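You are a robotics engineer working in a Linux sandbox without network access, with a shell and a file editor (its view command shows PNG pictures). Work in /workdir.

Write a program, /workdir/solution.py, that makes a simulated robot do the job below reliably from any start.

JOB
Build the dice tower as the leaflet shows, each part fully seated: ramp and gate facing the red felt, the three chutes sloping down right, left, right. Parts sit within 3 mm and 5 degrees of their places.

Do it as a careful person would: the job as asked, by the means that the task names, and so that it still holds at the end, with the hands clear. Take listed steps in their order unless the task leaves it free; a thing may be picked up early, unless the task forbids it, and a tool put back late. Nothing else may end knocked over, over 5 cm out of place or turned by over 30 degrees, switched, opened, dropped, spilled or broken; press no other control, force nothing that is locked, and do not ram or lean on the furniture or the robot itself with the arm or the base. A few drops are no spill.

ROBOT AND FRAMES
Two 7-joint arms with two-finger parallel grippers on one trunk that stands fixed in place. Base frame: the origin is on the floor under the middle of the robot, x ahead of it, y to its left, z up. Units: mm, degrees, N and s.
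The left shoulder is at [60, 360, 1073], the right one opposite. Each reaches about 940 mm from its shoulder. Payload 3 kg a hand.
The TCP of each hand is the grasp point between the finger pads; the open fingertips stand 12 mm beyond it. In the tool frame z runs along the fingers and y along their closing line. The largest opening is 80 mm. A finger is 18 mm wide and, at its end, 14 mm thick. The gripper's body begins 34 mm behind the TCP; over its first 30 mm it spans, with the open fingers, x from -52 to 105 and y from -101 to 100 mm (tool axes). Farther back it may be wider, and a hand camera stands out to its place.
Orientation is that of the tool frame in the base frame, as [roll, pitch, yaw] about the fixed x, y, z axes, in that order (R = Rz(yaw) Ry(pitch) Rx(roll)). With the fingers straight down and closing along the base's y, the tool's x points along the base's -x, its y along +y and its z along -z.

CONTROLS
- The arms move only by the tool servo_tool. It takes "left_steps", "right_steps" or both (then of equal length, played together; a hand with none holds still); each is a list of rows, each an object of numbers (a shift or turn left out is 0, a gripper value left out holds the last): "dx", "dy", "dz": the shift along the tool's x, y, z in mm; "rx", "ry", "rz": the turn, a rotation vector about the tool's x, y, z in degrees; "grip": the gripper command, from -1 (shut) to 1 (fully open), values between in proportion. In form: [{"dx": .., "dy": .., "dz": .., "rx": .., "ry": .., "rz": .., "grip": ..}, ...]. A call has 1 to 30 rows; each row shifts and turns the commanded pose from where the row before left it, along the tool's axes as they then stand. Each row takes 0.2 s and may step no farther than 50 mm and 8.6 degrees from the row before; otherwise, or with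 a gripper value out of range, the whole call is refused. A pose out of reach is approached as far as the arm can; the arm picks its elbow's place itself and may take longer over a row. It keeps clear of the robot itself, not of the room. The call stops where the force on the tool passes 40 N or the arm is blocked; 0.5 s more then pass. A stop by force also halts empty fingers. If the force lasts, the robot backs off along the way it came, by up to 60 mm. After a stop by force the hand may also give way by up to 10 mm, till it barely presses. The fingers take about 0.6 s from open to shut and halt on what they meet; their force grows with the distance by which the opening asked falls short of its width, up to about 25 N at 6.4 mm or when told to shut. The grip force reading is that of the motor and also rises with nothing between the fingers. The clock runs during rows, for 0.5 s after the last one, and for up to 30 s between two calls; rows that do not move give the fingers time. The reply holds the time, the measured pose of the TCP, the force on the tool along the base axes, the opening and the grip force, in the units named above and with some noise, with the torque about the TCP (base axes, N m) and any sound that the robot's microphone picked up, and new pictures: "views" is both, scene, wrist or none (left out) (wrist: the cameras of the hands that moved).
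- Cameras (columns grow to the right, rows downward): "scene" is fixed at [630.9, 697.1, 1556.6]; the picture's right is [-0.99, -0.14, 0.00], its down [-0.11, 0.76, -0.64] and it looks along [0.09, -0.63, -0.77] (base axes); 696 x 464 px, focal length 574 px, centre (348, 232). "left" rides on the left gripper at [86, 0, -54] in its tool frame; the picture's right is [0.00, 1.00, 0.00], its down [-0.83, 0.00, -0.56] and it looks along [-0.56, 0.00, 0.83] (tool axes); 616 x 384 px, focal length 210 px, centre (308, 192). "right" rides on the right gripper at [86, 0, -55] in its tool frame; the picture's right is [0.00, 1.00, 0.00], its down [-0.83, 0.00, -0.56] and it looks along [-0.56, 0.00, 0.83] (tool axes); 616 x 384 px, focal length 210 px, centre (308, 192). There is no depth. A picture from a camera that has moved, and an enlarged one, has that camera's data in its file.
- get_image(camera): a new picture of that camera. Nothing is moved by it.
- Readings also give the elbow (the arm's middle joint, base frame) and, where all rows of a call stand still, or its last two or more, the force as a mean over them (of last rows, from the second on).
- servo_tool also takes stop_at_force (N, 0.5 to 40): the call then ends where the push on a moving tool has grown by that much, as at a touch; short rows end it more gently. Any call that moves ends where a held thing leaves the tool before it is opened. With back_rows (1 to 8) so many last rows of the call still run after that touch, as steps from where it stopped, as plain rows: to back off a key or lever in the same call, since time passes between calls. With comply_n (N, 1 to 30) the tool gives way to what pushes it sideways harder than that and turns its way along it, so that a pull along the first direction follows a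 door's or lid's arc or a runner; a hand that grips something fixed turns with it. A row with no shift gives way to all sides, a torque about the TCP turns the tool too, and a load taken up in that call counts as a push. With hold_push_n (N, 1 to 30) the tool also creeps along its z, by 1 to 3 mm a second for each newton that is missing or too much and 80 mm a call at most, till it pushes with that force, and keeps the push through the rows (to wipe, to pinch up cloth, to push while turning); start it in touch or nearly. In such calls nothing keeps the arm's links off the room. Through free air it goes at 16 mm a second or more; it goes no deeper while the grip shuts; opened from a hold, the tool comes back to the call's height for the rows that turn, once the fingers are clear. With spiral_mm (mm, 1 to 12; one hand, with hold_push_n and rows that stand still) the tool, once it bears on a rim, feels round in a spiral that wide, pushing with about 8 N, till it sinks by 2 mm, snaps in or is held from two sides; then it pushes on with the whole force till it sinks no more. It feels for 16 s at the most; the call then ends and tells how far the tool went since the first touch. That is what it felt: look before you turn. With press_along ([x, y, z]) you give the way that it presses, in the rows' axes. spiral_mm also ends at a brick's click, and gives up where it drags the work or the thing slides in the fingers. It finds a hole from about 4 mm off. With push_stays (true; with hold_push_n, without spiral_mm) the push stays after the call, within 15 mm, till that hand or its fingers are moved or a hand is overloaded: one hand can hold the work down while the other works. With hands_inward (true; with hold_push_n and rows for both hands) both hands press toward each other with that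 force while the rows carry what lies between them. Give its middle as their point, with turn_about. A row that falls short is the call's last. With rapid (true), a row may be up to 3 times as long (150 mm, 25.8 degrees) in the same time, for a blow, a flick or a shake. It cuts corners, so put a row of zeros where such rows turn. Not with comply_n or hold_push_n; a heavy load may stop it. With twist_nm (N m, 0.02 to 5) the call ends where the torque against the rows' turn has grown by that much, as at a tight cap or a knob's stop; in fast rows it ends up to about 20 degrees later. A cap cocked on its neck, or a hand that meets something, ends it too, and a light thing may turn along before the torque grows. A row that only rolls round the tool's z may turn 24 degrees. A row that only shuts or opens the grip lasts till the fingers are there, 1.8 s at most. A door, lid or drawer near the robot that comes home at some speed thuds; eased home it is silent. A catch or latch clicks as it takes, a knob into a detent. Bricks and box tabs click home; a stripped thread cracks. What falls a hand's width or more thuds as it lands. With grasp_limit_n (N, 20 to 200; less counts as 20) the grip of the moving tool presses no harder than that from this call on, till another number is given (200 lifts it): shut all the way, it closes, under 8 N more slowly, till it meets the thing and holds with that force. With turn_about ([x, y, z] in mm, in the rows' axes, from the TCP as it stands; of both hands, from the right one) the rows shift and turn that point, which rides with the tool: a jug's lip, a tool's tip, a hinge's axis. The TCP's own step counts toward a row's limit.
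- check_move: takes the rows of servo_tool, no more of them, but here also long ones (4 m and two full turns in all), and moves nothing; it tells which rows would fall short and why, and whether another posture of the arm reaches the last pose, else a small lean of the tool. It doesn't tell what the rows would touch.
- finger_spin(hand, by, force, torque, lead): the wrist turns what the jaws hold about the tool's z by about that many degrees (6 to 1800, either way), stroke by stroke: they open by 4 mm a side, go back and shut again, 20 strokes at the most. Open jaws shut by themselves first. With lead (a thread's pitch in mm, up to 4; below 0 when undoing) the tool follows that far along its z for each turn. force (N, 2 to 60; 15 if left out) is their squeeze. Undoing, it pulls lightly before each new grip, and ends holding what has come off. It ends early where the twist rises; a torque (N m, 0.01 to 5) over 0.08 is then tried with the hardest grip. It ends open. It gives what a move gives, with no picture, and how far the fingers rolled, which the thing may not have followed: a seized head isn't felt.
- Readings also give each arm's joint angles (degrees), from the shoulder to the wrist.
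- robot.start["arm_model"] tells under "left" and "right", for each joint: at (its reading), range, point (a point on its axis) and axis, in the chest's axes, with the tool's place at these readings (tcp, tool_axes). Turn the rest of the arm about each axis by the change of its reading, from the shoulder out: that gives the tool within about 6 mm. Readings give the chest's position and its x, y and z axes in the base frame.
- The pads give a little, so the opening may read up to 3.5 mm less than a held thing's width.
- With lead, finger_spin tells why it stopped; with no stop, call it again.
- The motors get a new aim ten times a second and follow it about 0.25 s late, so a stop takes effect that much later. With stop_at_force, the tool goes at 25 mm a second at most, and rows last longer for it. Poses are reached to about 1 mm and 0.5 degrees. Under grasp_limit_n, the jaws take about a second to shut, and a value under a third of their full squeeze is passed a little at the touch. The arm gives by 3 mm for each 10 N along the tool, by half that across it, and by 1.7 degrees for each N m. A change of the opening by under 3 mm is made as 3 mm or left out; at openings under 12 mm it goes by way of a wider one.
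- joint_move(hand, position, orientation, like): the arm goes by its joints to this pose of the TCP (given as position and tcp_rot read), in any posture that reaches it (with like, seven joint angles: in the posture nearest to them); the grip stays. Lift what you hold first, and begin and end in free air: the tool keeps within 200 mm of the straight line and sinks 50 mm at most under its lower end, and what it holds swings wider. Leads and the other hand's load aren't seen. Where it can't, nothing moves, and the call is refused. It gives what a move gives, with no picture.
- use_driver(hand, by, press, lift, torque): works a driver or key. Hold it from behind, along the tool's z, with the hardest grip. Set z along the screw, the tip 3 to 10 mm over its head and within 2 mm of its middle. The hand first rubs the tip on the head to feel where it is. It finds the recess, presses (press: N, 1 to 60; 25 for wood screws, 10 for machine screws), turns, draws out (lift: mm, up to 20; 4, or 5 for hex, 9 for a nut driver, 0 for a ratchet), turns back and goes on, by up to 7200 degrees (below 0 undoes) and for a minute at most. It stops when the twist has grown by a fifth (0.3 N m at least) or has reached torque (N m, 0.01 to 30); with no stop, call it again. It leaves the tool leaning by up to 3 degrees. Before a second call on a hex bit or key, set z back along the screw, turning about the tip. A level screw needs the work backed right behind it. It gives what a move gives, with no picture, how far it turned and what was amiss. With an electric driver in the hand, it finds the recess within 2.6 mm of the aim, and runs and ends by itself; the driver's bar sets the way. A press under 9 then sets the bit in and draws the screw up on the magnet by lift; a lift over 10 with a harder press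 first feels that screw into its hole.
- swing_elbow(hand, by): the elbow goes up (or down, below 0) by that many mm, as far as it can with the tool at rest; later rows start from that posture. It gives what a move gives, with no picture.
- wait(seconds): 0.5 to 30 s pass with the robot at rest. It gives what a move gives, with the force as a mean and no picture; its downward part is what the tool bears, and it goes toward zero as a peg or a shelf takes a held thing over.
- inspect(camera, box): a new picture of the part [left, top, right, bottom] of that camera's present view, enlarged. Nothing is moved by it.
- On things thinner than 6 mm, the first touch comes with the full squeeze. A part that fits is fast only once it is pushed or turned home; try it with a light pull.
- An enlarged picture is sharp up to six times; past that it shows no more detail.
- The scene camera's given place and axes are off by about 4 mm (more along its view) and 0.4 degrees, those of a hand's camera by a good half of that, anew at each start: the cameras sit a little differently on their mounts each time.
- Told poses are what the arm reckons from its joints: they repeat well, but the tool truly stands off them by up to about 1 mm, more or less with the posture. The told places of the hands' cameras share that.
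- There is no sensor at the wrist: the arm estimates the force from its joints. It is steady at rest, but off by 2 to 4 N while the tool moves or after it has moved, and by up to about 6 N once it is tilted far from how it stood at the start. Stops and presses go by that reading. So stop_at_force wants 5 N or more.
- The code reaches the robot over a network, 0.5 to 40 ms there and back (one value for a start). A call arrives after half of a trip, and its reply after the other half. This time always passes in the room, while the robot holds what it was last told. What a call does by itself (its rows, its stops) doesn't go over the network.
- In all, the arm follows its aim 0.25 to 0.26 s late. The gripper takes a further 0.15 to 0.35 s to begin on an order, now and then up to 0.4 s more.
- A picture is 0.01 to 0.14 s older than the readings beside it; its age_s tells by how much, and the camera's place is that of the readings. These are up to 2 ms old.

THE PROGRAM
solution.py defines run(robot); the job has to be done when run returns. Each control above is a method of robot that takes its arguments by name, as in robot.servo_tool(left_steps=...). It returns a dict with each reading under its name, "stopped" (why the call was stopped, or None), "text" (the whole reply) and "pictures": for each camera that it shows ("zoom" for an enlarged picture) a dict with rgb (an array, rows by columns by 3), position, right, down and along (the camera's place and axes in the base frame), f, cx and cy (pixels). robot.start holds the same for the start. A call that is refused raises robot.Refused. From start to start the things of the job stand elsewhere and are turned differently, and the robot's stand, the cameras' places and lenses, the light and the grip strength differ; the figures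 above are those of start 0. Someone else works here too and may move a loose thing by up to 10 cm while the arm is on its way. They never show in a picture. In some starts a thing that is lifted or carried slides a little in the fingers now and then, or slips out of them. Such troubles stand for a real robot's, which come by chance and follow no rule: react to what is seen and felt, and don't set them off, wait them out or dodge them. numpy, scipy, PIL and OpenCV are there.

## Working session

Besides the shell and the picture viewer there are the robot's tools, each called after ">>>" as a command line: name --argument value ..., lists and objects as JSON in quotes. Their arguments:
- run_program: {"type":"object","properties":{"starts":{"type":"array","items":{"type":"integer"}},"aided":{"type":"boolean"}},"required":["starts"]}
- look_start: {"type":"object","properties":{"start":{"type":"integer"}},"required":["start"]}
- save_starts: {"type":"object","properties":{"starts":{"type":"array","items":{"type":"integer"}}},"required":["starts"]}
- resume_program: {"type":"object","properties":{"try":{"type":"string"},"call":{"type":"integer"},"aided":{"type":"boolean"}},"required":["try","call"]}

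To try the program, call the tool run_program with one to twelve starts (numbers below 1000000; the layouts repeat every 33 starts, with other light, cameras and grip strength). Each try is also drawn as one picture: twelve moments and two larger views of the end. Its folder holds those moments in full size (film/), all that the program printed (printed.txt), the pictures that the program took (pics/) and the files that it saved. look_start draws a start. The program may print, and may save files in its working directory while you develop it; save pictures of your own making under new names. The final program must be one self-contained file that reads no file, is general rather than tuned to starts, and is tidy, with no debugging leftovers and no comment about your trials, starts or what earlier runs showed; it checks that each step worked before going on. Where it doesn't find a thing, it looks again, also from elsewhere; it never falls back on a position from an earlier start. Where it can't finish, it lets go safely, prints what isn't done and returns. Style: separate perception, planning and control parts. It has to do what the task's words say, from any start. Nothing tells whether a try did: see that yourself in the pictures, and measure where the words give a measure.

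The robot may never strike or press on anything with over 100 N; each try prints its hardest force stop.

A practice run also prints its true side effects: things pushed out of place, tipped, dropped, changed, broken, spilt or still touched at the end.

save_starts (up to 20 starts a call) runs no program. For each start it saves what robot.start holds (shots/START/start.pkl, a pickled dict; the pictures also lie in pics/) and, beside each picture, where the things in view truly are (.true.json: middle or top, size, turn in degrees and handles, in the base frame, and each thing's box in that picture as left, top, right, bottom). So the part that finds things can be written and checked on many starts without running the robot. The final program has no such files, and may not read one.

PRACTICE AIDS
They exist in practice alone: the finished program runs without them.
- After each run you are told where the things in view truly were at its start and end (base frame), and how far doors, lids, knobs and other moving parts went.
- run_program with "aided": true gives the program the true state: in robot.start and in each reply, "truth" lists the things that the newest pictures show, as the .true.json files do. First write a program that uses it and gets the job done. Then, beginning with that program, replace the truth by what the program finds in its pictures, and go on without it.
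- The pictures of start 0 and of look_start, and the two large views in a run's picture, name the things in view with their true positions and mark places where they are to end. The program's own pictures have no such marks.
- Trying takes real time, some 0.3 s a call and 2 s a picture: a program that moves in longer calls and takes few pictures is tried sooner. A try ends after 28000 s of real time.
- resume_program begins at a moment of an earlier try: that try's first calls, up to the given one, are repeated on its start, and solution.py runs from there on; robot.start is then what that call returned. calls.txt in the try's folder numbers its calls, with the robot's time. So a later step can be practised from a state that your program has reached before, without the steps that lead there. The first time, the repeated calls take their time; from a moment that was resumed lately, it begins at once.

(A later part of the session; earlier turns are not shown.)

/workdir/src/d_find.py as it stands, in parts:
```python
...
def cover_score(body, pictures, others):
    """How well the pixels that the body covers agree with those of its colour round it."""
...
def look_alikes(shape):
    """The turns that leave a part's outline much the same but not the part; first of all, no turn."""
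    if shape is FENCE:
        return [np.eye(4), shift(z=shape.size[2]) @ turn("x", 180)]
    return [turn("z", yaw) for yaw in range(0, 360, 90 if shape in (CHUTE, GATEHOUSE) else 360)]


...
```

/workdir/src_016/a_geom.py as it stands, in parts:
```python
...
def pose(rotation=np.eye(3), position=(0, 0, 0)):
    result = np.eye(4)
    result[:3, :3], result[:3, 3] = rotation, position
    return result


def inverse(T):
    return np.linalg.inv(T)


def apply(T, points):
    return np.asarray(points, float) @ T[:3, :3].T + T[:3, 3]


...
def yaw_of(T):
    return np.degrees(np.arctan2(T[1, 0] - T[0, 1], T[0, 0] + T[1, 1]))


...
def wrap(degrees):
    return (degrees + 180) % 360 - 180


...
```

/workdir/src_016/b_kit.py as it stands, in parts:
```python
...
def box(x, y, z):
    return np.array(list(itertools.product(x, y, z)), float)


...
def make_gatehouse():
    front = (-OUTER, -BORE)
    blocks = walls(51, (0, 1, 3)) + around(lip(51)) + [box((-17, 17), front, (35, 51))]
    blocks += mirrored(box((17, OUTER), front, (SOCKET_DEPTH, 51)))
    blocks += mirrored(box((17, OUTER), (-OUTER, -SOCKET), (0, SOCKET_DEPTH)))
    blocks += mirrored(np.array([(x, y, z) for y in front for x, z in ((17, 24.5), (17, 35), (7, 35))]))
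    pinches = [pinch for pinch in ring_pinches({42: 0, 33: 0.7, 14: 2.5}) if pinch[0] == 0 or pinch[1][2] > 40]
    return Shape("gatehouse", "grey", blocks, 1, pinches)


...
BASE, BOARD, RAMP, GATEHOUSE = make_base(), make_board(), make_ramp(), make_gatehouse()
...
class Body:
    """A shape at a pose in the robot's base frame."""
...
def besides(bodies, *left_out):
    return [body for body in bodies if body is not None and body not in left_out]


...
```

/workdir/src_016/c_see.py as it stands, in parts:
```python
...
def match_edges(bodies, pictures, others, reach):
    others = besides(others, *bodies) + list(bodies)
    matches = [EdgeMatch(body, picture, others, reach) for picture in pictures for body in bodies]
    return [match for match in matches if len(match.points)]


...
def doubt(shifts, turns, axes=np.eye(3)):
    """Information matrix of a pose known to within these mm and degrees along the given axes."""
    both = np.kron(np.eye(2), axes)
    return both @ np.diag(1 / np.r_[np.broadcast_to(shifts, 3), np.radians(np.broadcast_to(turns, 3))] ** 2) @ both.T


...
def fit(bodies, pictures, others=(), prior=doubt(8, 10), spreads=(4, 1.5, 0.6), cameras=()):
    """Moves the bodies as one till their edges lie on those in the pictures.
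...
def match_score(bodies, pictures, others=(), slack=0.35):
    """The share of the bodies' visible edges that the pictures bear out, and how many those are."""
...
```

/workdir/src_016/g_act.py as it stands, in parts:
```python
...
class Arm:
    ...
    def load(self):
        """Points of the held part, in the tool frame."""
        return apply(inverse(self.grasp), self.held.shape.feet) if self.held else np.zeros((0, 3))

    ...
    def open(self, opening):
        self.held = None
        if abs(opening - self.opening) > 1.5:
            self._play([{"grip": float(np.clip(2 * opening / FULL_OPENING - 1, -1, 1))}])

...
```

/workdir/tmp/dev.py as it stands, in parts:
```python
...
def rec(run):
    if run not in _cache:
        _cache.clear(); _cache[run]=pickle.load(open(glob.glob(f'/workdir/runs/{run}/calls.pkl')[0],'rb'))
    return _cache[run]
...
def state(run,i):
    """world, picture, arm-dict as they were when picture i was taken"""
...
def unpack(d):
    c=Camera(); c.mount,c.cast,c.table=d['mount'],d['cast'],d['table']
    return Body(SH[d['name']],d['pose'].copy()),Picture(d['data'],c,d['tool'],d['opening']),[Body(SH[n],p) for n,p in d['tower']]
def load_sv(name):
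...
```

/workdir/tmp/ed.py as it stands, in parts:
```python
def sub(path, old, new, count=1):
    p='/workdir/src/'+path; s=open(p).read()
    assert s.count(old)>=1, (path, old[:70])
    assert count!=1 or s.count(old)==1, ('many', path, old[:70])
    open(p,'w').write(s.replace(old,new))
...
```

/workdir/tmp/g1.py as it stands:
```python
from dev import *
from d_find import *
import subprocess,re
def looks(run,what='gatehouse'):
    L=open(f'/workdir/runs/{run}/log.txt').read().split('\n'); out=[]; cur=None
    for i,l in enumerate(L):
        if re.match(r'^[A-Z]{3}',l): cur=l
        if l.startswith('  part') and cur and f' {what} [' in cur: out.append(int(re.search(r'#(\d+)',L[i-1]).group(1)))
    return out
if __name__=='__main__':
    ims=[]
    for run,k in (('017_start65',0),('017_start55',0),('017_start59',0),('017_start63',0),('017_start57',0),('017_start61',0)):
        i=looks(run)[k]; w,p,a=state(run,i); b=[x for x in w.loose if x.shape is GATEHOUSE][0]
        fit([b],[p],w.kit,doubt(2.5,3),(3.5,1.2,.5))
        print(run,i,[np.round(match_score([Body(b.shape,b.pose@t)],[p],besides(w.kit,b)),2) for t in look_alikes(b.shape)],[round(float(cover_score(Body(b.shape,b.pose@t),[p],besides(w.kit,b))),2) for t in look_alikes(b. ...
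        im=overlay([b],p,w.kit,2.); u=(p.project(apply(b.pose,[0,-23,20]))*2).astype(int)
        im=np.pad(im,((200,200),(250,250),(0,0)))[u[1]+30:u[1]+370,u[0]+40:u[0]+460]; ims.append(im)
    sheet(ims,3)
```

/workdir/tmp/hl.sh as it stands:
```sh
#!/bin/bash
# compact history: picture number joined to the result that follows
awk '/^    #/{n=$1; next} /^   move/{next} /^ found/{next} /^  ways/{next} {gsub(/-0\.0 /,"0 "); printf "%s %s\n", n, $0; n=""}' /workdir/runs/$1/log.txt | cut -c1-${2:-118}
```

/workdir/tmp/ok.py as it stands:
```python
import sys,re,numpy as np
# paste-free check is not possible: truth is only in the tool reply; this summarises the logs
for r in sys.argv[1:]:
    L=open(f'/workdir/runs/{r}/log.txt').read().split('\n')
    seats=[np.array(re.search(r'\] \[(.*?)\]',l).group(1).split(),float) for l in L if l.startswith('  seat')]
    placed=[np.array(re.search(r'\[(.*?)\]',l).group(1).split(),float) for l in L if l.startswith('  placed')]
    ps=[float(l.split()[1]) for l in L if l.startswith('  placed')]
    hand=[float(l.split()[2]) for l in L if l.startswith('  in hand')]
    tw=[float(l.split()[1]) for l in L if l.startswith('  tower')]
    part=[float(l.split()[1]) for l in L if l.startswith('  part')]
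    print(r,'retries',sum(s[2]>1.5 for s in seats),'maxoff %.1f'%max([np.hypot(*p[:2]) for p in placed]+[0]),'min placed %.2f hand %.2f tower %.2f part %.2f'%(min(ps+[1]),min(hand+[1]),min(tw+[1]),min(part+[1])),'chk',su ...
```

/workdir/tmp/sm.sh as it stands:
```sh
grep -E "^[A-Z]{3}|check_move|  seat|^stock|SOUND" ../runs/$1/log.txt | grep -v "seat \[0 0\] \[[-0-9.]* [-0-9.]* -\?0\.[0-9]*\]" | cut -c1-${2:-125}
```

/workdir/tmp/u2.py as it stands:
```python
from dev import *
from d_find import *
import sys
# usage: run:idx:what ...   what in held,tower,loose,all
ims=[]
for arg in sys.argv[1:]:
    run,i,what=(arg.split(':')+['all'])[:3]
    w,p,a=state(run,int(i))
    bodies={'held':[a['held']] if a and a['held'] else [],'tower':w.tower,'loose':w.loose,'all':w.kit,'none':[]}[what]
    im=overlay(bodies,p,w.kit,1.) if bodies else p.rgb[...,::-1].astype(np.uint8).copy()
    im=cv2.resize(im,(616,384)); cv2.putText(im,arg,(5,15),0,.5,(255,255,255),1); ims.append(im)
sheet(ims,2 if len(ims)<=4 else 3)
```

View /workdir/tmp/m.png

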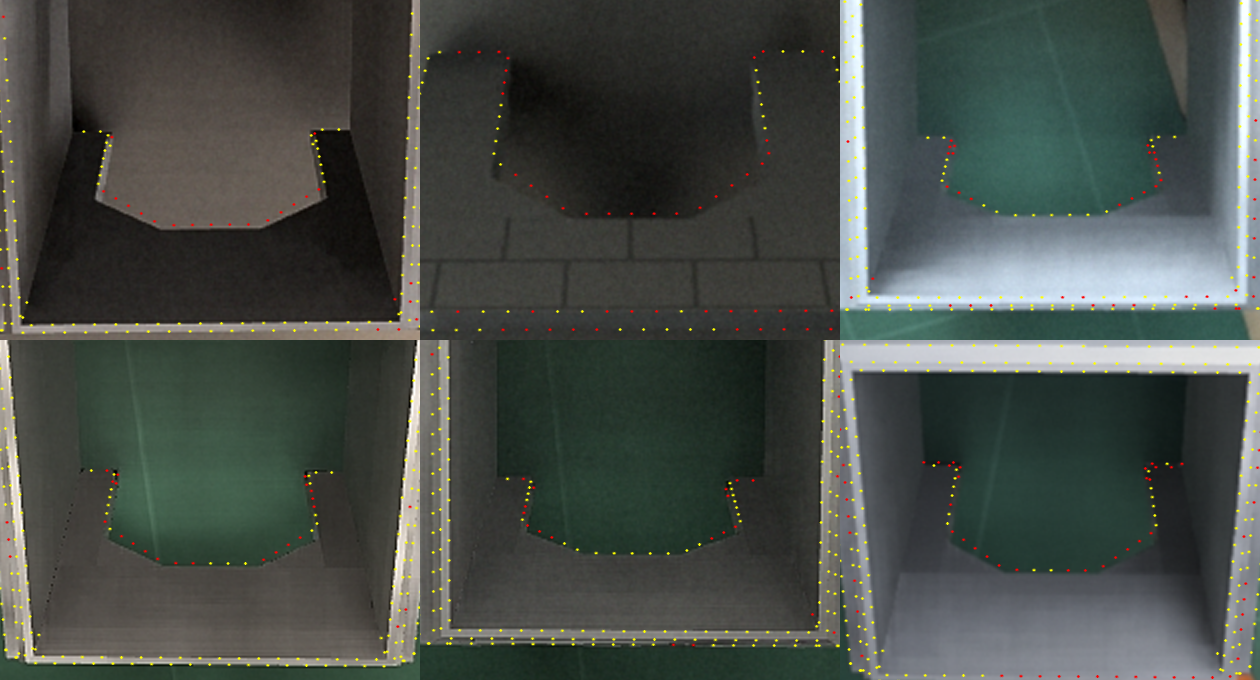

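```bash
cd /workdir/tmp; cat > g2.py <<'E'
from g1 import *
import os
data=[]
for r in sorted(os.listdir('/workdir/runs')):
    if r[:3] not in('014','015','016','017'): continue
    ls=looks(r)
    if len(ls)>8: ls=ls[:6]+ls[-3:]
    for i in ls:
        st,calls,snaps=rec(r); h=calls[i][1]['camera']; a=snaps[i]['arms'][h]
        w,p,a=state(r,i); b=[x for x in w.loose if x.shape is GATEHOUSE][0]
        fit([b],[p],w.kit,doubt(2.5,3),(3.5,1.2,.5))
        data.append(dict(run=r,i=i,name='gatehouse',pose=b.pose,data=list(calls[i][2]['pictures'].values())[0],tool=a['tool'],opening=a['opening'],mount=a['mount'],cast=a['cast'],table=a['table'],tower=[(x.shape.name,x.pose) for x in besides(w.kit,b)]))
for d in data: d['data']=dict(d['data'],rgb=np.asarray(d['data']['rgb'],np.uint8))
pickle.dump(data,open('gate.pkl','wb')); print(len(data))
E
python g2.py
cat > g3.py <<'E'
from g1 import *
data=pickle.load(open('gate.pkl','rb'))
res={k:[] for k in ('side','slantlo','slanthi','top')}
for d in data:
    if d['run'] in('017_start65','017_start55'): continue
    b,p,o=unpack(d)
    m=match_edges([b],[p],o,2.5)[0]
    L=apply(inverse(b.pose),m.points); T=m.tangents@b.pose[:3,:3]; A=m.across@b.pose[:3,:3]
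    for l,t,a,off,s in zip(L,T,A,m.offsets,m.strengths):
        if l[1]>-22.9 or abs(l[0])>17.1 or not 8<l[2]<36: continue
        if abs(t[1])>.5: continue
        n=np.cross(t,[0,1,0]); n*=np.sign(n@(l-[0,0,15])*1.)
        if abs(n@a)<.3: continue
        k='side' if abs(t[2])>.95 else 'top' if abs(t[0])>.95 else 'slantlo' if abs(l[0])>12 else 'slanthi'
        j=np.argmax(s*(abs(off/(n@a))<3))
        if s[j]>.3: res[k].append((off[j]/(n@a),l[1]))
for k,v in res.items():
    v=np.array(v)
    for y in (-23,-28):
        u=v[abs(v[:,1]-y)<.5,0]
        if len(u): print(k,y,len(u),np.percentile(u,[25,50,75]).round(2))
E
python g3.py
```

```text
60
side -23 229 [-0.02  0.03  0.09]
side -28 66 [-0.12 -0.06  0.  ]
slantlo -23 138 [1.46 1.91 2.18]
slantlo -28 17 [1.45 1.77 2.03]
slanthi -23 166 [0.89 1.15 1.49]
slanthi -28 22 [0.87 1.1  1.32]
top -23 150 [0.78 0.97 1.12]
top -28 20 [0.81 0.89 0.99]
```

```bash
cd /workdir/tmp; python - <<'E'
from ed import *
sub('/workdir/src/b_kit.py','[box((-17, 17), front, (35, 51))]','[box((-17, 17), front, (36, 51))]')
sub('/workdir/src/b_kit.py','((17, 24.5), (17, 35), (7, 35))','((17, 28), (17, 36), (7, 36))')
E
cat ed.py; cat > g4.py <<'E'
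from g1 import *
data=pickle.load(open('gate.pkl','rb'))
for d in data:
    b,p,o=unpack(d)
    fit([b],[p],o,doubt(2.5,3),(3.5,1.2,.5))
    ways=[Body(b.shape,b.pose@t) for t in look_alikes(b.shape)]
    out=[]
    for slack in (.35,.7):
        s,c=np.transpose([match_score([x],[p],o,slack) for x in ways]); e=(s-.35)*c; out.append((e-e.max()).round().astype(int))
    cv=np.array([cover_score(x,[p],o) for x in ways])
    print(d['run'][4:],d['i'],round(yaw_of(b.pose)),*out,((cv-cv.max())*100).round().astype(int))
E
python g4.py
```

```text
def sub(path, old, new, count=1):
    p='/workdir/src/'+path; s=open(p).read()
    assert s.count(old)>=1, (path, old[:70])
    assert count!=1 or s.count(old)==1, ('many', path, old[:70])
    open(p,'w').write(s.replace(old,new))
def between(path, start, end, new):
    p='/workdir/src/'+path; s=open(p).read()
    i=s.index(start); j=s.index(end,i+1) if end else len(s)
    open(p,'w').write(s[:i]+new+s[j:])
start0 65 -2 [  0  -8   0 -10] [ 0 -8  0 -9] [ 0 -1  0 -2]
start1 185 106 [  0  -2 -11  -2] [  0  -5 -14  -6] [  0  -6 -19  -6]
start1 197 180 [ 0 -2 -7 -2] [ 0 -5 -9 -5] [  0  -6 -19  -6]
start1 206 -180 [ 0 -3 -9 -3] [  0  -7 -12  -6] [  0 -12 -14 -12]
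start23 67 -98 [  0  -6 -15  -7] [  0  -9 -18 -10] [  0  -9 -16  -9]
start25 107 70 [-7  0 -9  0] [-6  0 -9  0] [ 0 -2 -8 -2]
start25 119 90 [  0   0 -10   0] [  0  -3 -13  -3] [  0  -1 -15  -1]
start25 128 90 [  0  -3 -11  -2] [  0  -5 -13  -4] [  0  -9 -12  -8]
start31 64 -94 [  0  -4 -13  -7] [  0  -8 -16 -10] [  0  -9 -13 -10]
start35 77 42 [ 0 -4 -1 -2] [ 0 -5 -2 -3] [  0  -7 -11  -8]
start37 69 -72 [  0  -5 -13  -3] [  0  -8 -16  -7] [  0  -8 -17  -8]
start38 70 -90 [  0  -3 -13  -6] [  0  -6 -16  -8] [  0 -10 -13 -11]
start39 71 -96 [  0  -7 -14  -5] [  0  -9 -17  -8] [  0 -10 -13  -9]
start40 73 -91 [  0  -3 -12  -9] [  0  -6 -15 -12] [  0 -10 -14 -11]
start41 69 -99 [  0  -6 -13  -4] [  0 -10 -17  -8] [  0 -10 -14  -9]
start42 70 118 [-8  0 -8  0] [-7  0 -8  0] [ 0 -2 -9 -2]
start42 84 -150 [  0   0 -10  -1] [  0  -2 -12  -3] [  0   0 -17   0]
start42 94 -150 [  0  -5 -11  -6] [  0  -6 -14  -8] [  0  -5 -13  -5]
start43 69 -141 [  0  -3 -11  -3] [  0  -5 -13  -5] [  0 -11 -18 -11]
start45 71 93 [  0 -10 -16  -5] [  0 -10 -16  -6] [  0  -6 -12  -5]
start45 84 0 [  0  -7 -14  -5] [  0  -7 -15  -5] [  0  -5 -11  -4]
start45 93 0 [  0  -5 -13  -5] [  0  -8 -15  -8] [  0  -8 -13  -8]
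start46 70 19 [ 0 -4 -9 -3] [  0  -5 -10  -3] [ 0 -5 -8 -5]
start47 69 -141 [  0  -3 -13  -5] [  0  -6 -15  -8] [  0  -9 -12  -8]
start48 110 67 [  0  -3 -11  -4] [  0  -6 -14  -6] [  0 -10 -13  -9]
start49 70 -174 [  0 -10  -5 -14] [  0 -11  -4 -13] [ 0 -9 -2 -8]
start49 84 0 [  0 -10  -5 -14] [  0 -11  -4 -14] [ 0 -9 -2 -8]
start49 130 -3 [ 0 -7  0 -6] [ 0 -7  0 -6] [  0  -7   0 -13]
start50 74 70 [  0  -2 -10  -3] [  0  -5 -12  -5] [ 0 -7 -6 -7]
start51 69 -96 [ 0 -8 -4 -7] [  0 -10  -7 -10] [  0  -8 -10  -8]
start52 70 -95 [  0  -5  -5 -10] [  0  -8  -8 -13] [  0  -8  -8 -10]
start53 77 108 [  0  -1 -13  -2] [  0  -4 -14  -4] [ 0 -4 -2 -4]
start53 89 90 [  0  -1 -12  -2] [  0  -4 -14  -4] [  0  -6 -18  -6]
start53 98 90 [  0  -2 -10  -3] [  0  -4 -12  -5] [  0  -9 -15 -10]
start54 68 -43 [ 0 -8  0 -6] [ 0 -8  0 -6] [ 0 -4  0 -9]
start54 68 -43 [ 0 -8  0 -6] [ 0 -8  0 -6] [ 0 -4  0 -1]
start55 69 -25 [ 0 -1 -9 -1] [  0  -3 -10  -3] [-4  0 -2  0]
start55 75 66 [-4 -1 -6  0] [-6 -1 -7  0] [-8 -1  0 -1]
start55 81 156 [-8 -2  0 -4] [-9 -3  0 -3] [-5 -2  0 -2]
start55 87 -24 [ 0 -3 -8 -2] [  0  -5 -10  -3] [-4  0 -3  0]
start55 95 -114 [-1  0 -1 -2] [-1  0 -1 -2] [-1 -7  0 -3]
start55 101 66 [-5 -1 -7  0] [-6 -2 -7  0] [-9 -1  0 -2]
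start55 146 66 [-5 -1 -7  0] [-7 -2 -7  0] [-7  0  0 -2]
start55 152 156 [-7 -2  0 -3] [-8 -3  0 -3] [-6 -2  0 -2]
start55 158 -24 [ 0 -3 -9 -1] [  0  -5 -11  -3] [-3  0 -1  0]
start57 113 -96 [ 0 -8 -6 -6] [  0 -11  -8  -9] [  0  -9 -10 -11]
start59 133 -107 [ 0 -7 -6 -7] [ 0 -9 -8 -9] [ 0 -7 -6 -7]
start60 92 -156 [ 0 -4 -4 -3] [ 0 -6 -6 -6] [  0 -10 -10  -8]
start61 71 -78 [  0  -6 -15  -6] [  0  -9 -19 -10] [  0  -9 -16  -9]
start62 76 100 [  0   0 -11  -1] [  0  -3 -12  -3] [  0  -8 -20  -8]
start63 70 -95 [ 0 -5 -8 -6] [  0  -8 -11  -9] [  0 -10 -14 -10]
start65 72 65 [ 0 -1 -5 -3] [ 0 -4 -7 -4] [-6 -1  0 -1]
start65 78 155 [-8 -2 -3  0] [-9 -2 -3  0] [-8 -3  0 -3]
start65 85 -25 [-7  0  0 -2] [-7  0 -1 -1] [-7  0 -1  0]
start65 91 65 [ 0 -4 -6 -5] [ 0 -5 -7 -5] [-6  0  0  0]
start65 97 155 [-8 -2 -2  0] [-8 -2 -3  0] [-8 -2  0 -3]
start65 104 -25 [-7  0  0 -2] [-6  0  0 -1] [-8  0 -1 -1]
start65 383 -115 [ -1  -3   0 -10] [ -1  -4   0 -11] [-1  0 -2 -8]
start65 395 -120 [ -5 -14   0 -11] [ -5 -14   0 -14] [-2 -9  0 -9]
start65 401 60 [ 0 -3 -4 -6] [ 0 -7 -7 -7] [  0 -10 -10  -9]Traceback (most recent call last):
  File "<stdin>", line 2, in <module>
  File "/workdir/tmp/ed.py", line 2, in sub
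    p='/workdir/src/'+path; s=open(p).read()
                              ~~~~^^^
FileNotFoundError: [Errno 2] No such file or directory: '/workdir/src//workdir/src/b_kit.py'
```

```bash
cd /workdir/tmp; python - <<'E'
from ed import *
sub('b_kit.py','[box((-17, 17), front, (35, 51))]','[box((-17, 17), front, (36, 51))]')
sub('b_kit.py','((17, 24.5), (17, 35), (7, 35))','((17, 28), (17, 36), (7, 36))')
E
python g4.py | awk '{gsub(/ +/," "); print}' | cut -c6- | paste - - | column -t -s$'\t'
```

```text
bash: column: command not found
```

```bash
cd /workdir/tmp; python g4.py | awk '{gsub(/ +/," "); gsub(/\[ /,"["); print}' | cut -c6- | paste - -
```

```text
0 65 -2 [0 -8 0 -10] [0 -8 0 -9] [0 -1 0 -4]	1 185 106 [0 -14 -24 -15] [0 -14 -23 -15] [0 -7 -20 -7]
1 197 180 [0 -14 -20 -14] [0 -14 -18 -14] [0 -7 -20 -7]	1 206 -180 [0 -13 -21 -12] [0 -13 -20 -12] [0 -12 -14 -12]
23 67 -98 [0 -14 -24 -15] [0 -14 -23 -15] [0 -9 -16 -9]	25 107 70 [0 -1 -11 -1] [0 -1 -10 -1] [0 -2 -8 -2]
25 119 90 [0 -12 -24 -12] [0 -12 -23 -13] [0 -2 -16 -2]	25 128 90 [0 -11 -20 -10] [0 -10 -19 -10] [0 -10 -13 -9]
31 64 -94 [0 -11 -21 -14] [0 -11 -20 -14] [0 -9 -14 -10]	35 77 42 [0 -10 -7 -8] [0 -10 -7 -7] [0 -8 -11 -8]
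37 69 -72 [0 -11 -20 -10] [0 -12 -20 -11] [0 -8 -17 -8]	38 70 -90 [0 -10 -20 -13] [0 -10 -20 -12] [0 -10 -14 -12]
39 71 -96 [0 -14 -22 -12] [0 -13 -22 -12] [0 -10 -14 -10]	40 73 -91 [0 -11 -20 -17] [0 -11 -20 -16] [0 -11 -14 -11]
41 69 -99 [0 -14 -22 -12] [0 -14 -21 -12] [0 -10 -14 -9]	42 70 118 [-1 0 -8 0] [0 0 -8 0] [0 -2 -9 -2]
42 84 -150 [0 -9 -19 -9] [0 -9 -19 -10] [0 -1 -18 -1]	42 94 -150 [0 -10 -17 -11] [0 -9 -17 -10] [0 -5 -14 -5]
43 69 -141 [0 -9 -17 -9] [0 -9 -17 -9] [0 -11 -19 -11]	45 71 93 [0 -11 -16 -7] [0 -10 -15 -7] [0 -6 -13 -5]
45 84 0 [0 -9 -16 -6] [0 -8 -16 -5] [0 -5 -11 -4]	45 93 0 [0 -16 -24 -16] [0 -15 -22 -15] [0 -9 -15 -9]
46 70 19 [0 -10 -16 -8] [0 -8 -15 -6] [0 -5 -8 -5]	47 69 -141 [0 -11 -20 -13] [0 -10 -20 -12] [0 -9 -13 -8]
48 110 67 [0 -13 -21 -14] [0 -13 -22 -13] [0 -10 -13 -10]	49 70 -174 [0 -9 -5 -16] [0 -11 -5 -15] [0 -9 -2 -8]
49 84 0 [0 -10 -6 -16] [0 -12 -5 -15] [0 -10 -2 -8]	49 130 -3 [0 -8 0 -7] [0 -7 0 -6] [0 -8 0 -14]
50 74 70 [0 -11 -18 -11] [0 -10 -18 -11] [0 -7 -7 -7]	51 69 -96 [0 -15 -12 -15] [0 -14 -12 -14] [0 -8 -10 -8]
52 70 -95 [0 -11 -11 -17] [0 -11 -11 -16] [0 -9 -10 -10]	53 77 108 [0 -10 -22 -11] [0 -10 -22 -10] [0 -5 -3 -5]
53 89 90 [0 -11 -22 -11] [0 -11 -21 -11] [0 -6 -20 -6]	53 98 90 [0 -11 -18 -12] [0 -10 -18 -11] [0 -10 -17 -11]
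54 68 -43 [0 -8 0 -6] [0 -8 0 -6] [0 -4 0 -10]	54 68 -43 [0 -8 0 -7] [0 -8 0 -7] [0 -4 0 -1]
55 69 -25 [0 -6 -13 -6] [0 -6 -13 -5] [-4 0 -2 0]	55 75 66 [-5 -1 -7 0] [-7 -2 -7 0] [-8 -1 0 -1]
55 81 156 [-9 -3 0 -4] [-9 -4 0 -4] [-6 -2 0 -2]	55 87 -24 [0 -7 -13 -6] [0 -7 -13 -6] [-4 0 -3 0]
55 95 -114 [-3 0 -3 -5] [-2 0 -2 -4] [-1 -7 0 -3]	55 101 66 [-6 -2 -8 0] [-7 -2 -8 0] [-9 -1 0 -2]
55 146 66 [-6 -2 -8 0] [-7 -3 -8 0] [-8 0 0 -2]	55 152 156 [-8 -4 0 -5] [-8 -4 0 -4] [-6 -2 0 -2]
55 158 -24 [0 -7 -14 -6] [0 -7 -14 -6] [-2 0 -2 0]	57 113 -96 [0 -14 -11 -12] [0 -14 -12 -12] [0 -9 -10 -11]
59 133 -107 [0 -12 -10 -11] [0 -12 -11 -11] [0 -7 -6 -7]	60 92 -156 [0 -11 -11 -9] [0 -10 -10 -9] [0 -10 -11 -8]
61 71 -78 [0 -14 -24 -14] [0 -14 -24 -15] [0 -9 -16 -9]	62 76 100 [0 -7 -17 -7] [0 -7 -16 -7] [0 -9 -21 -9]
63 70 -95 [0 -13 -18 -14] [0 -12 -17 -14] [0 -10 -15 -10]	65 72 65 [0 -8 -12 -9] [0 -8 -11 -7] [-7 -1 0 -1]
65 78 155 [-9 -3 -5 0] [-9 -2 -5 0] [-9 -3 0 -3]	65 85 -25 [-8 0 -1 -3] [-8 0 -1 -2] [-8 0 -2 -1]
65 91 65 [0 -11 -13 -12] [0 -9 -12 -9] [-6 0 0 0]	65 97 155 [-9 -3 -3 0] [-9 -2 -3 0] [-8 -2 0 -3]
65 104 -25 [-7 0 0 -2] [-6 0 0 -1] [-8 0 -2 -1]	65 383 -115 [-2 -4 0 -11] [-2 -5 0 -12] [-1 0 -2 -8]
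65 395 -120 [-5 -15 0 -12] [-5 -15 0 -14] [-2 -9 0 -9]	65 401 60 [0 -11 -11 -12] [0 -11 -11 -11] [0 -10 -10 -10]
```

```bash
cd /workdir/tmp; python mksv.py 017_start55 017_start57 017_start59 017_start60 017_start61 017_start62 017_start63 017_start65 2>&1 | tail -3; cat > g5.py <<'E'
from dev import *
from d_find import *
import os
for name in sorted(x[:-4] for x in os.listdir('sv')):
    w,P,truth=load_sv(name)
    bs=[b for b in w.loose if b.shape is GATEHOUSE]
    if not bs: continue
    b=bs[0]; o=besides(w.kit,b)
    fit([b],P,o,doubt(2,4),(1.5,.8))
    tr=[t for t in truth or [] if t['name']=='gatehouse']
    ways=[Body(b.shape,b.pose@t) for t in look_alikes(b.shape)]
    s,c=np.transpose([match_score([x],P,o) for x in ways]); e=(s-.35)*c
    cv=np.array([cover_score(x,P,o) for x in ways])
    print(name[9:],round(wrap(yaw_of(b.pose)-tr[0]['turn'])) if tr else '?',int(c.mean()),(e-e.max()).round().astype(int),((cv-cv.max())*100).round().astype(int))
E
python g5.py | awk '{gsub(/ +/," "); gsub(/\[ /,"["); print}' | paste - -
```

```text
Traceback (most recent call last):
  File "/workdir/tmp/g5.py", line 14, in <module>
    print(name[9:],round(wrap(yaw_of(b.pose)-tr[0]['turn'])) if tr else '?',int(c.mean()),(e-e.max()).round().astype(int),((cv-cv.max())*100).round().astype(int))
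                                             ~~~~~^^^^^^^^
KeyError: 'turn'
```

```bash
cd /workdir/tmp; python -c "
import pickle
d=pickle.load(open('sv/017_start65_0.pkl','rb')); print([t for t in d['truth'] if t['name']=='gatehouse'])"; sed -i "s/tr\[0\]\['turn'\]/tr[0].get('yaw',tr[0].get('yaw_deg',0))/" g5.py; python g5.py | awk '{gsub(/ +/," "); gsub(/\[ /,"["); print}' | paste - -
```

```text
[{'name': 'gatehouse', 'centre': [776.0, -233.0, 773.0], 'size': [56.0, 56.0, 57.0], 'yaw': 65.0, 'tilt': 8, 'foot_top_z': [740.0, 807.0], 'box': [33, 198, 88, 237]}]
0_0 1 1700 [0 -64 -85 -66] [0 -4 -7 -4]	1_0 0 1437 [0 -71 -53 -67] [0 -12 -5 -5]
1_1 ? 1556 [0 -97 -66 -70] [0 -12 -5 -5]	1_2 ? 1613 [0 -83 -61 -68] [0 -11 -5 -7]
1_3 ? 1369 [0 -65 -57 -66] [0 -12 -4 -7]	23_0 0 1647 [0 -57 -57 -72] [0 -5 -4 -8]
25_0 0 1344 [0 -75 -57 -28] [0 -9 -8 -2]	25_1 ? 1498 [0 -70 -48 -27] [0 -8 -8 -3]
31_0 0 1531 [0 -55 -53 -81] [0 -7 -6 -11]	35_0 0 1102 [0 -26 -50 -10] [0 -7 -13 -2]
37_0 1 1676 [0 -34 -43 -71] [0 -4 -5 -10]	38_0 -1 1368 [0 -50 -42 -69] [0 -6 -6 -9]
39_0 0 1444 [0 -55 -51 -65] [0 -5 -5 -8]	40_0 0 1458 [0 -59 -58 -85] [0 -8 -7 -12]
41_0 0 1508 [0 -72 -65 -85] [0 -7 -6 -9]	42_0 1 1588 [0 -60 -37 -20] [0 -9 -2 -2]
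43_0 0 1626 [0 -69 -76 -54] [0 -9 -8 -9]	45_0 0 1497 [0 -30 -59 -28] [0 -7 -8 -5]
46_0 0 1437 [0 -31 -70 -43] [0 -4 -10 -4]	47_0 0 1559 [0 -79 -79 -73] [0 -2 -3 -4]
48_0 0 1305 [0 -43 -50 -21] [0 -12 -7 -3]	48_1 ? 1384 [0 -42 -46 -22] [0 -9 -8 -3]
49_0 0 1558 [0 -73 -32 -53] [0 -4 -1 -3]	49_1 ? 1697 [0 -41 -54 -59] [0 -4 -6 -6]
50_0 0 1531 [0 -66 -80 -65] [0 -7 -5 -6]	51_0 0 1524 [0 -56 -48 -73] [0 -6 -5 -9]
52_0 0 1538 [0 -53 -49 -77] [0 -4 -3 -8]	53_0 0 1739 [0 -92 -79 -55] [0 -9 -6 -5]
54_0 0 1435 [0 -19 -57 -40] [0 -3 -7 -9]	55_0 0 1095 [0 -18 -39 -38] [0 -2 -11 -2]
57_0 1 1506 [0 -59 -46 -79] [0 -7 -6 -10]	57_1 ? 1301 [0 -39 -37 -110] [0 -6 -4 -15]
59_0 0 1443 [0 -37 -47 -86] [0 -1 -2 -8]	59_1 ? 1586 [0 -37 -43 -85] [0 -2 -3 -7]
60_0 1 1508 [0 -61 -39 -52] [0 -1 -1 -3]	61_0 0 1633 [0 -63 -66 -100] [0 -4 -2 -9]
62_0 0 1601 [0 -71 -59 -65] [0 -11 -6 -6]	63_0 0 1517 [0 -64 -62 -75] [0 -8 -7 -8]
65_0 0 1258 [0 -36 -34 -22] [0 -9 -1 -3]	
```

```bash
cd /workdir/tmp; python ok.py $(ls ../runs | grep -E "^01[567]_") | cut -c5-; echo; bash sm.sh 017_start62 | cut -c1-100; bash hl.sh 017_start54 | grep -B8 -A3 TROUBLE | cut -c1-120
```

```text
start35 retries 1 maxoff 1.3 min placed 0.68 hand 0.67 tower 0.62 part 0.67 chk 0 ref 0 aside 1 cpu 52
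start37 retries 0 maxoff 0.8 min placed 0.54 hand 0.61 tower 0.51 part 0.63 chk 0 ref 0 aside 0 cpu 43
start38 retries 0 maxoff 0.9 min placed 0.53 hand 0.64 tower 0.55 part 0.61 chk 0 ref 0 aside 0 cpu 37
start39 retries 0 maxoff 1.4 min placed 0.65 hand 0.60 tower 0.48 part 0.72 chk 0 ref 0 aside 0 cpu 40
start40 retries 1 maxoff 1.0 min placed 0.69 hand 0.51 tower 0.46 part 0.76 chk 0 ref 0 aside 0 cpu 46
start41 retries 0 maxoff 0.9 min placed 0.52 hand 0.59 tower 0.55 part 0.72 chk 0 ref 0 aside 0 cpu 38
start42 retries 0 maxoff 0.7 min placed 0.62 hand 0.61 tower 0.54 part 0.62 chk 0 ref 0 aside 1 cpu 42
start43 retries 0 maxoff 0.8 min placed 0.64 hand 0.61 tower 0.64 part 0.70 chk 0 ref 0 aside 0 cpu 69
start45 retries 2 maxoff 0.6 min placed 0.66 hand 0.62 tower 0.54 part 0.72 chk 0 ref 0 aside 1 cpu 45
start46 retries 0 maxoff 0.6 min placed 0.63 hand 0.63 tower 0.56 part 0.65 chk 0 ref 0 aside 0 cpu 42
start47 retries 0 maxoff 0.7 min placed 0.74 hand 0.63 tower 0.47 part 0.74 chk 0 ref 0 aside 0 cpu 55
start48 retries 0 maxoff 0.6 min placed 0.63 hand 0.58 tower 0.44 part 0.61 chk 0 ref 0 aside 0 cpu 68
start49 retries 0 maxoff 0.7 min placed 0.62 hand 0.52 tower 0.59 part 0.61 chk 0 ref 0 aside 1 cpu 93
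start50 retries 1 maxoff 0.7 min placed 0.67 hand 0.59 tower 0.45 part 0.71 chk 0 ref 0 aside 0 cpu 48
start51 retries 0 maxoff 0.6 min placed 0.63 hand 0.63 tower 0.58 part 0.68 chk 0 ref 0 aside 0 cpu 46
start52 retries 1 maxoff 0.5 min placed 0.69 hand 0.62 tower 0.57 part 0.69 chk 0 ref 0 aside 0 cpu 66
start53 retries 1 maxoff 1.2 min placed 0.69 hand 0.57 tower 0.53 part 0.66 chk 0 ref 0 aside 2 cpu 80
start54 retries 0 maxoff 0.6 min placed 0.59 hand 0.60 tower 0.44 part 0.09 chk 0 ref 0 aside 0 cpu 118
start54 retries 1 maxoff 0.7 min placed 0.60 hand 0.37 tower 0.57 part 0.66 chk 0 ref 0 aside 0 cpu 65
start55 retries 1 maxoff 0.7 min placed 0.52 hand 0.54 tower 0.55 part 0.54 chk 0 ref 0 aside 0 cpu 75
start57 retries 0 maxoff 1.2 min placed 0.59 hand 0.61 tower 0.45 part 0.67 chk 0 ref 0 aside 0 cpu 80
start59 retries 2 maxoff 0.5 min placed 0.63 hand 0.56 tower 0.55 part 0.56 chk 0 ref 0 aside 0 cpu 84
start60 retries 1 maxoff 0.7 min placed 0.63 hand 0.57 tower 0.53 part 0.65 chk 0 ref 0 aside 1 cpu 45
start61 retries 0 maxoff 1.3 min placed 0.65 hand 0.62 tower 0.56 part 0.72 chk 0 ref 0 aside 0 cpu 40
start62 retries 8 maxoff 0.7 min placed 0.64 hand 0.58 tower 0.60 part 0.72 chk 0 ref 0 aside 0 cpu 61
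start63 retries 0 maxoff 0.9 min placed 0.74 hand 0.59 tower 0.52 part 0.73 chk 0 ref 0 aside 1 cpu 49
start65 retries 0 maxoff 1.0 min placed 0.74 hand 0.64 tower 0.63 part 0.59 chk 0 ref 0 aside 4 cpu 79

stock 0 9 [675.6 72.9 760.8 y-87.4 l0.1]
RAMP ramp [594.7 236.7 765.4 y-78.6 l0.4] left final [0.0 12.61 23.45] lean 10 10 yaw -169 -177
  seat [0 0] [-0.7 0.02 5.82] -0.22 0.22
GATEHOUSE gatehouse [669.2 -119.7 777.1 y100.3 l0.9] left final [0.0 0.61 45.45] lean 10 10 yaw 10 -
  seat [0 0] [0.77 1.24 3.94] 0.08 0.06
  seat [0 0] [0.34 1.22 3.77] 0.44 0.61
  seat [0.0 0.6] [0.56 1.58 4.22] -0.08 0.2
  seat [0.0 -0.6] [0.18 0.6 3.35] 0.16 0.53
  seat [0.6 0.0] [0.78 2.24 26.07] -0.02 0.27
  seat [-0.6 0.0] [0.1 1.02 3.49] -0.11 0.33
  seat [0.6 0.6] [1.08 3.45 26.02] 0.5 0.79
  seat [-0.6 -0.6] [-0.17 0.84 0.72] 0.27 0.15
FIRST CHUTE chute [567.7 -76.9 760.8 y-75.4 l0.5] left final [0.0 0.0 16.5] lean 0 0 yaw -75 -87
FIRST STOREY storey [814.0 189.7 767.3 y96.6 l0.8] left final [-0.61 0.0 21.45] lean 9 10 yaw 7 -87
SECOND CHUTE chute [680.5 230.0 761.5 y-52.3 l0.3] left final [0.0 0.0 16.5] lean 0 0 yaw -142 3
SECOND STOREY storey [675.5 364.1 765.5 y176.3 l16.7] left final [0.0 0.0 21.5] lean 17 0 yaw -94 -8
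THIRD CHUTE chute [777.9 -145.6 761.1 y-95.7 l0.7] right final [0.0 -0.61 19.45] lean 10 10 yaw 174 
TROUBLE a part slipped out of the fingers
stock 6 3 [677.1 72.8 760.8 y-87.2 l0.3]
THIRD CHUTE chute [780.2 -146.3 761.3 y-95.8 l0.7] right final [0.0 -0.61 16.45] lean 10 10 yaw 174 
CROWN crown [697.3 -211.8 758.9 y-10.7 l11.0] right final [0.0 -1.2 16.29] lean 9 20 yaw 80 -177
FENCE fence [858.4 321.2 764.3 y-131.3 l0.4] left final [0.0 -0.31 33.49] lean 5 5 yaw -41 3
stock 9 0 [676.9 72.9 760.5 y-87.2 l0.2]
   seat [0 0] [-0.19 0.17 -0.13] 0.07 0.17
#149   tower 0.92 [-0.08 0.06 -0.31 0.0 0 0.03]
   placed 0.68 [-0.11 -0.1 -0.17] 0.11 0.56
 SECOND STOREY storey [870.4 299.2 765.6 y71.6 l15.2] left final [-1.75 0.0 21.03] lean 17 30 yaw -17 -85
#157   part 0.76 [0.56 0.83 0.24 0.68 -1.3 0.41]
    shut 55.6 25.9 
#161   in hand 0.57 0.82 29 [-0.2 -0.13 0.08 -0.01 -0.49 0.03]
#164   in hand 0.37 0.36 29 [8.62 0.26 -12.98 0.09 35.17 -0.01]
 TROUBLE the held storey can't be made out
#168   in hand 0.54 0.92 29 [-0.68 -0.1 -0.66 0.05 -2.47 -0.07]
#174   part 0.66 [0.03 0.74 -2.27 0.48 -0.28 0.06]
#191    elbow [0 23.0 28.0 113.0 -29.0 36.0 46.0] [16.0 21.0 10.0 114.0 -18.0 33.0 39.0] 
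```

```bash
cd /workdir/tmp; awk '/^RAMP/{p=1} /^FIRST CHUTE/{p=0} p' ../runs/017_start62/log.txt | grep -v "^    #" | grep -E -B1 "seat|tower|placed" | grep -v "^--" | sed 's/-0\.0 /0 /g' | cut -c1-190 | sed -n '1,200p' | grep -v "in hand" | sed -E 's/stopped.*\] ([0-9.]+ \[)/STOP \1/' | cut -c1-200 | head -60
```

```text
  tower 0.78 [-0.79 -0.34 -0.27 0 0.04 -0.16]
  tower 0.73 [0.04 -0.21 0.06 0.01 0.07 0.11]
   move l 10 [0.09 0.67 6.57 -0.06 0.21 -0.22] STOP 44.6 [25 62 -6 63 10 66 -160]
  seat [0 0] [-0.7 0.02 5.82] -0.22 0.22
  tower 0.76 [0.39 0.1 -0.22 -0.01 0.03 0.04]
  tower 0.73 [-0.19 0 0.15 -0.01 0.07 0.04]
   move l 11 [1.03 0.06 1.34 -0.21 0.13 0.24]  [-1.6 0.2 4.7] 44.6 [24 62 -4 63 9 64 -160]
  seat [0 0] [0.13 0.97 0.57] 0.24 0.25
   move l 10 [0.31 0.08 -0.58 0.0 0.0 0.0]  [-0.9 0.0 -0.2] 64.4 [26 57 -6 66 10 66 -160]
  tower 0.78 [0.01 0.1 -0.11 -0.03 0.07 0.08]
  placed 0.71 [0.3 0.35 0.51] 0.24 0.22
  tower 0.81 [0.19 0.01 0.26 0 -0.02 -0.04]
  tower 0.83 [-0.31 0.26 -0.18 0 0.01 -0.06]
   move l 23 [0.36 -0.45 4.74 -0.01 -0.06 -0.16] STOP 55.4 [27 57 -6 69 11 64 -160]
  seat [0 0] [0.77 1.24 3.94] 0.08 0.06
  tower 0.81 [0.3 -0.21 0.23 0.01 -0.03 -0.02]
  tower 0.81 [-0.22 -0.19 -0.18 0.01 0.01 0.09]
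   move l 24 [0.79 0.21 4.57 -0.3 0.52 0.19] STOP 55.4 [25 57 -4 69 10 64 -160]
  seat [0 0] [0.34 1.22 3.77] 0.44 0.61
  tower 0.82 [0.14 -0.01 0.13 -0.03 0 0.03]
  tower 0.85 [-0.12 0.16 -0.18 -0.02 0.02 -0.02]
   move l 24 [0.27 -0.37 5.02 0.13 0.15 -0.32] STOP 55.4 [24 57 -3 69 8 64 -159]
  seat [0.0 0.6] [0.56 1.58 4.22] -0.08 0.2
  tower 0.78 [0.88 -0.09 0.03 0.0 -0.01 0.03]
  tower 0.9 [-0.1 -0.05 -0.06 0 0.02 -0.09]
   move l 24 [0.51 -0.25 4.15 0.49 0.21 -0.08] STOP 55.4 [24 57 -2 69 6 64 -158]
  seat [0.0 -0.6] [0.18 0.6 3.35] 0.16 0.53
  tower 0.79 [0.59 -0.2 0.28 -0.04 -0.03 0.07]
  tower 0.85 [-0.34 -0.02 -0.21 -0.02 0.01 0.02]
   move l 23 [1.24 0.03 26.87 0.21 -0.18 -0.26] STOP 55.4 [23 54 -1 69 5 65 -158]
  seat [0.6 0.0] [0.78 2.24 26.07] -0.02 0.27
  tower 0.79 [0.25 0.17 0.04 0.01 -0.02 -0.1]
  tower 0.83 [-0.07 -0.16 -0.18 0.01 0.02 0.11]
   move l 24 [0.45 -0.4 4.29 0.0 0.33 -0.35] STOP 55.4 [22 57 1 68 4 64 -157]
  seat [-0.6 0.0] [0.1 1.02 3.49] -0.11 0.33
  tower 0.78 [0.45 0.23 0.13 -0.07 0 -0.05]
  tower 0.85 [-0.58 -0.01 -0.2 -0.03 0.02 -0.05]
   move l 23 [1.55 -0.5 26.81 0.53 -0.58 0.26] STOP 55.4 [21 55 2 69 3 65 -156]
  seat [0.6 0.6] [1.08 3.45 26.02] 0.5 0.79
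  tower 0.74 [0.56 0.01 0.19 -0.08 -0.02 0.07]
  tower 0.81 [-0.22 -0.04 -0.01 -0.03 0.01 0.03]
   move l 23 [0.7 -0.14 1.52 0.04 0.14 0.03]  [-1.9 -0.5 4.4] 55.4 [20 57 3 69 2 63 -156]
  seat [-0.6 -0.6] [-0.17 0.84 0.72] 0.27 0.15
   move l 10 [0.21 0.44 0.86 0.0 0.0 0.0]  [-1.5 0.8 -0.4] 75.6 [20 53 3 70 2 67 -156]
  tower 0.88 [0.42 -0.05 0.01 -0.01 0.06 0.09]
  placed 0.64 [-0.19 0.65 0.59] 0.27 0.23
```

```bash
cd /workdir/tmp; python u2.py 017_start54:161:held 017_start54:164:held 017_start54:168:held 017_start54:164:none; grep -A12 "^SECOND STOREY" ../runs/017_start62/log.txt | head -0; awk '/^GATEH/{p=1} /^FIRST CHUTE/{p=0} p' ../runs/017_start62/log.txt | grep -B1 "  seat" | grep move | sed -E 's/^[^]]*\]//' | cut -c1-150
```

```text
 stopped in row 22 (left hand): the force on the tool changed by as much as was asked; the  [-0.9 0.9 2.1] 55.4 [27 57 -6 69 11 64 -160]
 stopped in row 23 (left hand): the force on the tool changed by as much as was asked; the  [-0.9 0.8 1.5] 55.4 [25 57 -4 69 10 64 -160]
 stopped in row 22 (left hand): the force on the tool changed by as much as was asked; the  [-0.9 -0.4 0.8] 55.4 [24 57 -3 69 8 64 -159]
 stopped in row 23 (left hand): the force on the tool changed by as much as was asked; the  [-1.8 -1.8 1.7] 55.4 [24 57 -2 69 6 64 -158]
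 stopped in row 9 (left hand): the force on the tool changed by as much as was asked; the c [-1.9 -1.1 3.8] 55.4 [23 54 -1 69 5 65 -158]
 stopped in row 23 (left hand): the force on the tool changed by as much as was asked; the  [-0.9 0.6 2.0] 55.4 [22 57 1 68 4 64 -157]
 stopped in row 9 (left hand): the force on the tool changed by as much as was asked; the c [-1.5 -0.6 1.8] 55.4 [21 55 2 69 3 65 -156]
  [-1.9 -0.5 4.4] 55.4 [20 57 3 69 2 63 -156]
```

View /workdir/tmp/m.png

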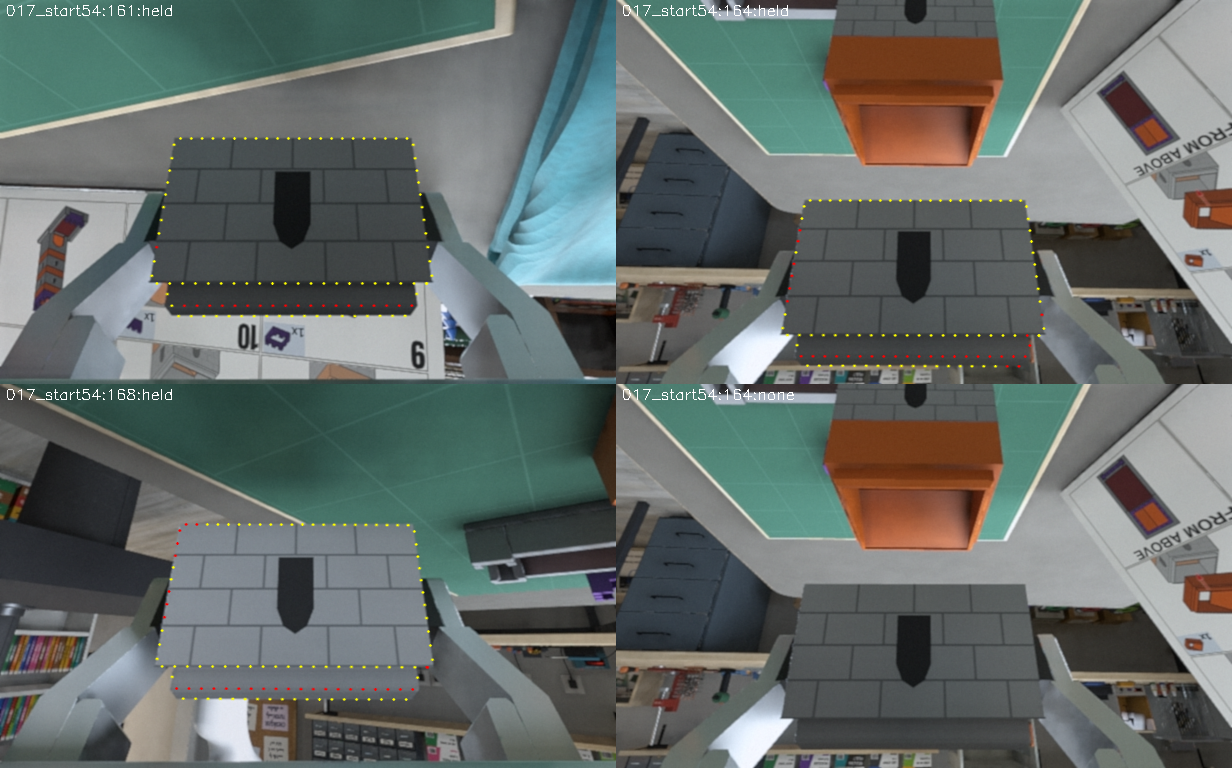

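```bash
cd /workdir/tmp; cat u4.py u5.py; python - <<'E'
import pickle
d=pickle.load(open('hand.pkl','rb')); print(len(d), d[0].keys())
E
```

```text
from dev import *
from d_find import *
D=pickle.load(open('hand.pkl','rb'))
part=int(sys.argv[1]); res=[]
for k,d in list(enumerate(D))[part::2]:
    body,p,tower=unpack(d); tool=p.tool; believed=body.pose
    pads=tool@shift(z=PAD_MIDDLE); down=tool[:3,3]-drawn_out(tool,1)[:3,3]; rows=[]
    for n,(swing,slide) in enumerate([(0,0)]+list(itertools.product((0,-14,14,-28,28),(0,7,14,21)))):
        body.pose=pads@turn('y',swing)@inverse(pads)@shift(*slide*down)@believed
        fit([body],[p],tower,doubt((5,1.5,5),(.6,9,.6),tool[:3,:3]),(4,2,1,.4) if n else (3,1,.4))
        sh,cnt=match_score([body],[p],tower,.5)
        tw=twist_between(inverse(tool)@believed,inverse(tool)@body.pose)
        dm=(body.middle-apply(believed,body.shape.middle))@tool[:3,:3]
        rows.append([sh,cnt,cover_score(body,[p],tower),dm[0],dm[2],np.degrees(tw[4])])
    res.append((k,d['tag'],d['name'],np.array(rows)))
pickle.dump(res,open(f'u4_{part}.pkl','wb'))
import pickle,numpy as np
R=sorted(pickle.load(open('u4_0.pkl','rb'))+pickle.load(open('u4_1.pkl','rb')),key=lambda r:r[0])
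M={'share':lambda r:r[:,0],'total':lambda r:(r[:,0]-.25)*r[:,1]/r[:,1].mean(),'cover':lambda r:r[:,2],
   'share+cover':lambda r:r[:,0]+r[:,2],'total+cover':lambda r:(r[:,0]-.25)*r[:,1]/r[:,1].mean()+r[:,2]}
for name,f in M.items():
    mar=[];moved=[]
    for k,tag,shape,r in R:
        s=f(r); b=s.argmax(); far=(np.hypot(r[:,3]-r[b,3],r[:,4]-r[b,4])>2.5)|(abs(r[:,5]-r[b,5])>4)
        mar.append(s[b]-s[far].max() if far.any() else .5)
        if np.hypot(r[b,3],r[b,4])>3 or abs(r[b,5])>4: moved.append((k,tag[4:],shape,*r[b,[0,2]].round(2),*r[b,3:].round(0),round(mar[-1],2)))
    print(name,np.percentile(mar,[1,5,10,25,50]).round(2),len(moved))
    if name in('total+cover',):
        for m in moved: print('   ',*m)
sh=np.array([r[(M['total+cover'](r)).argmax(),0] for _,_,_,r in R]); print(np.percentile(sh,[0,1,5,25,50,90]).round(2))
print([(R[i][0],R[i][1][4:],R[i][2],sh[i].round(2)) for i in np.argsort(sh)[:8]])
257 dict_keys(['tag', 'data', 'tool', 'opening', 'mount', 'cast', 'table', 'name', 'pose', 'tower'])
```

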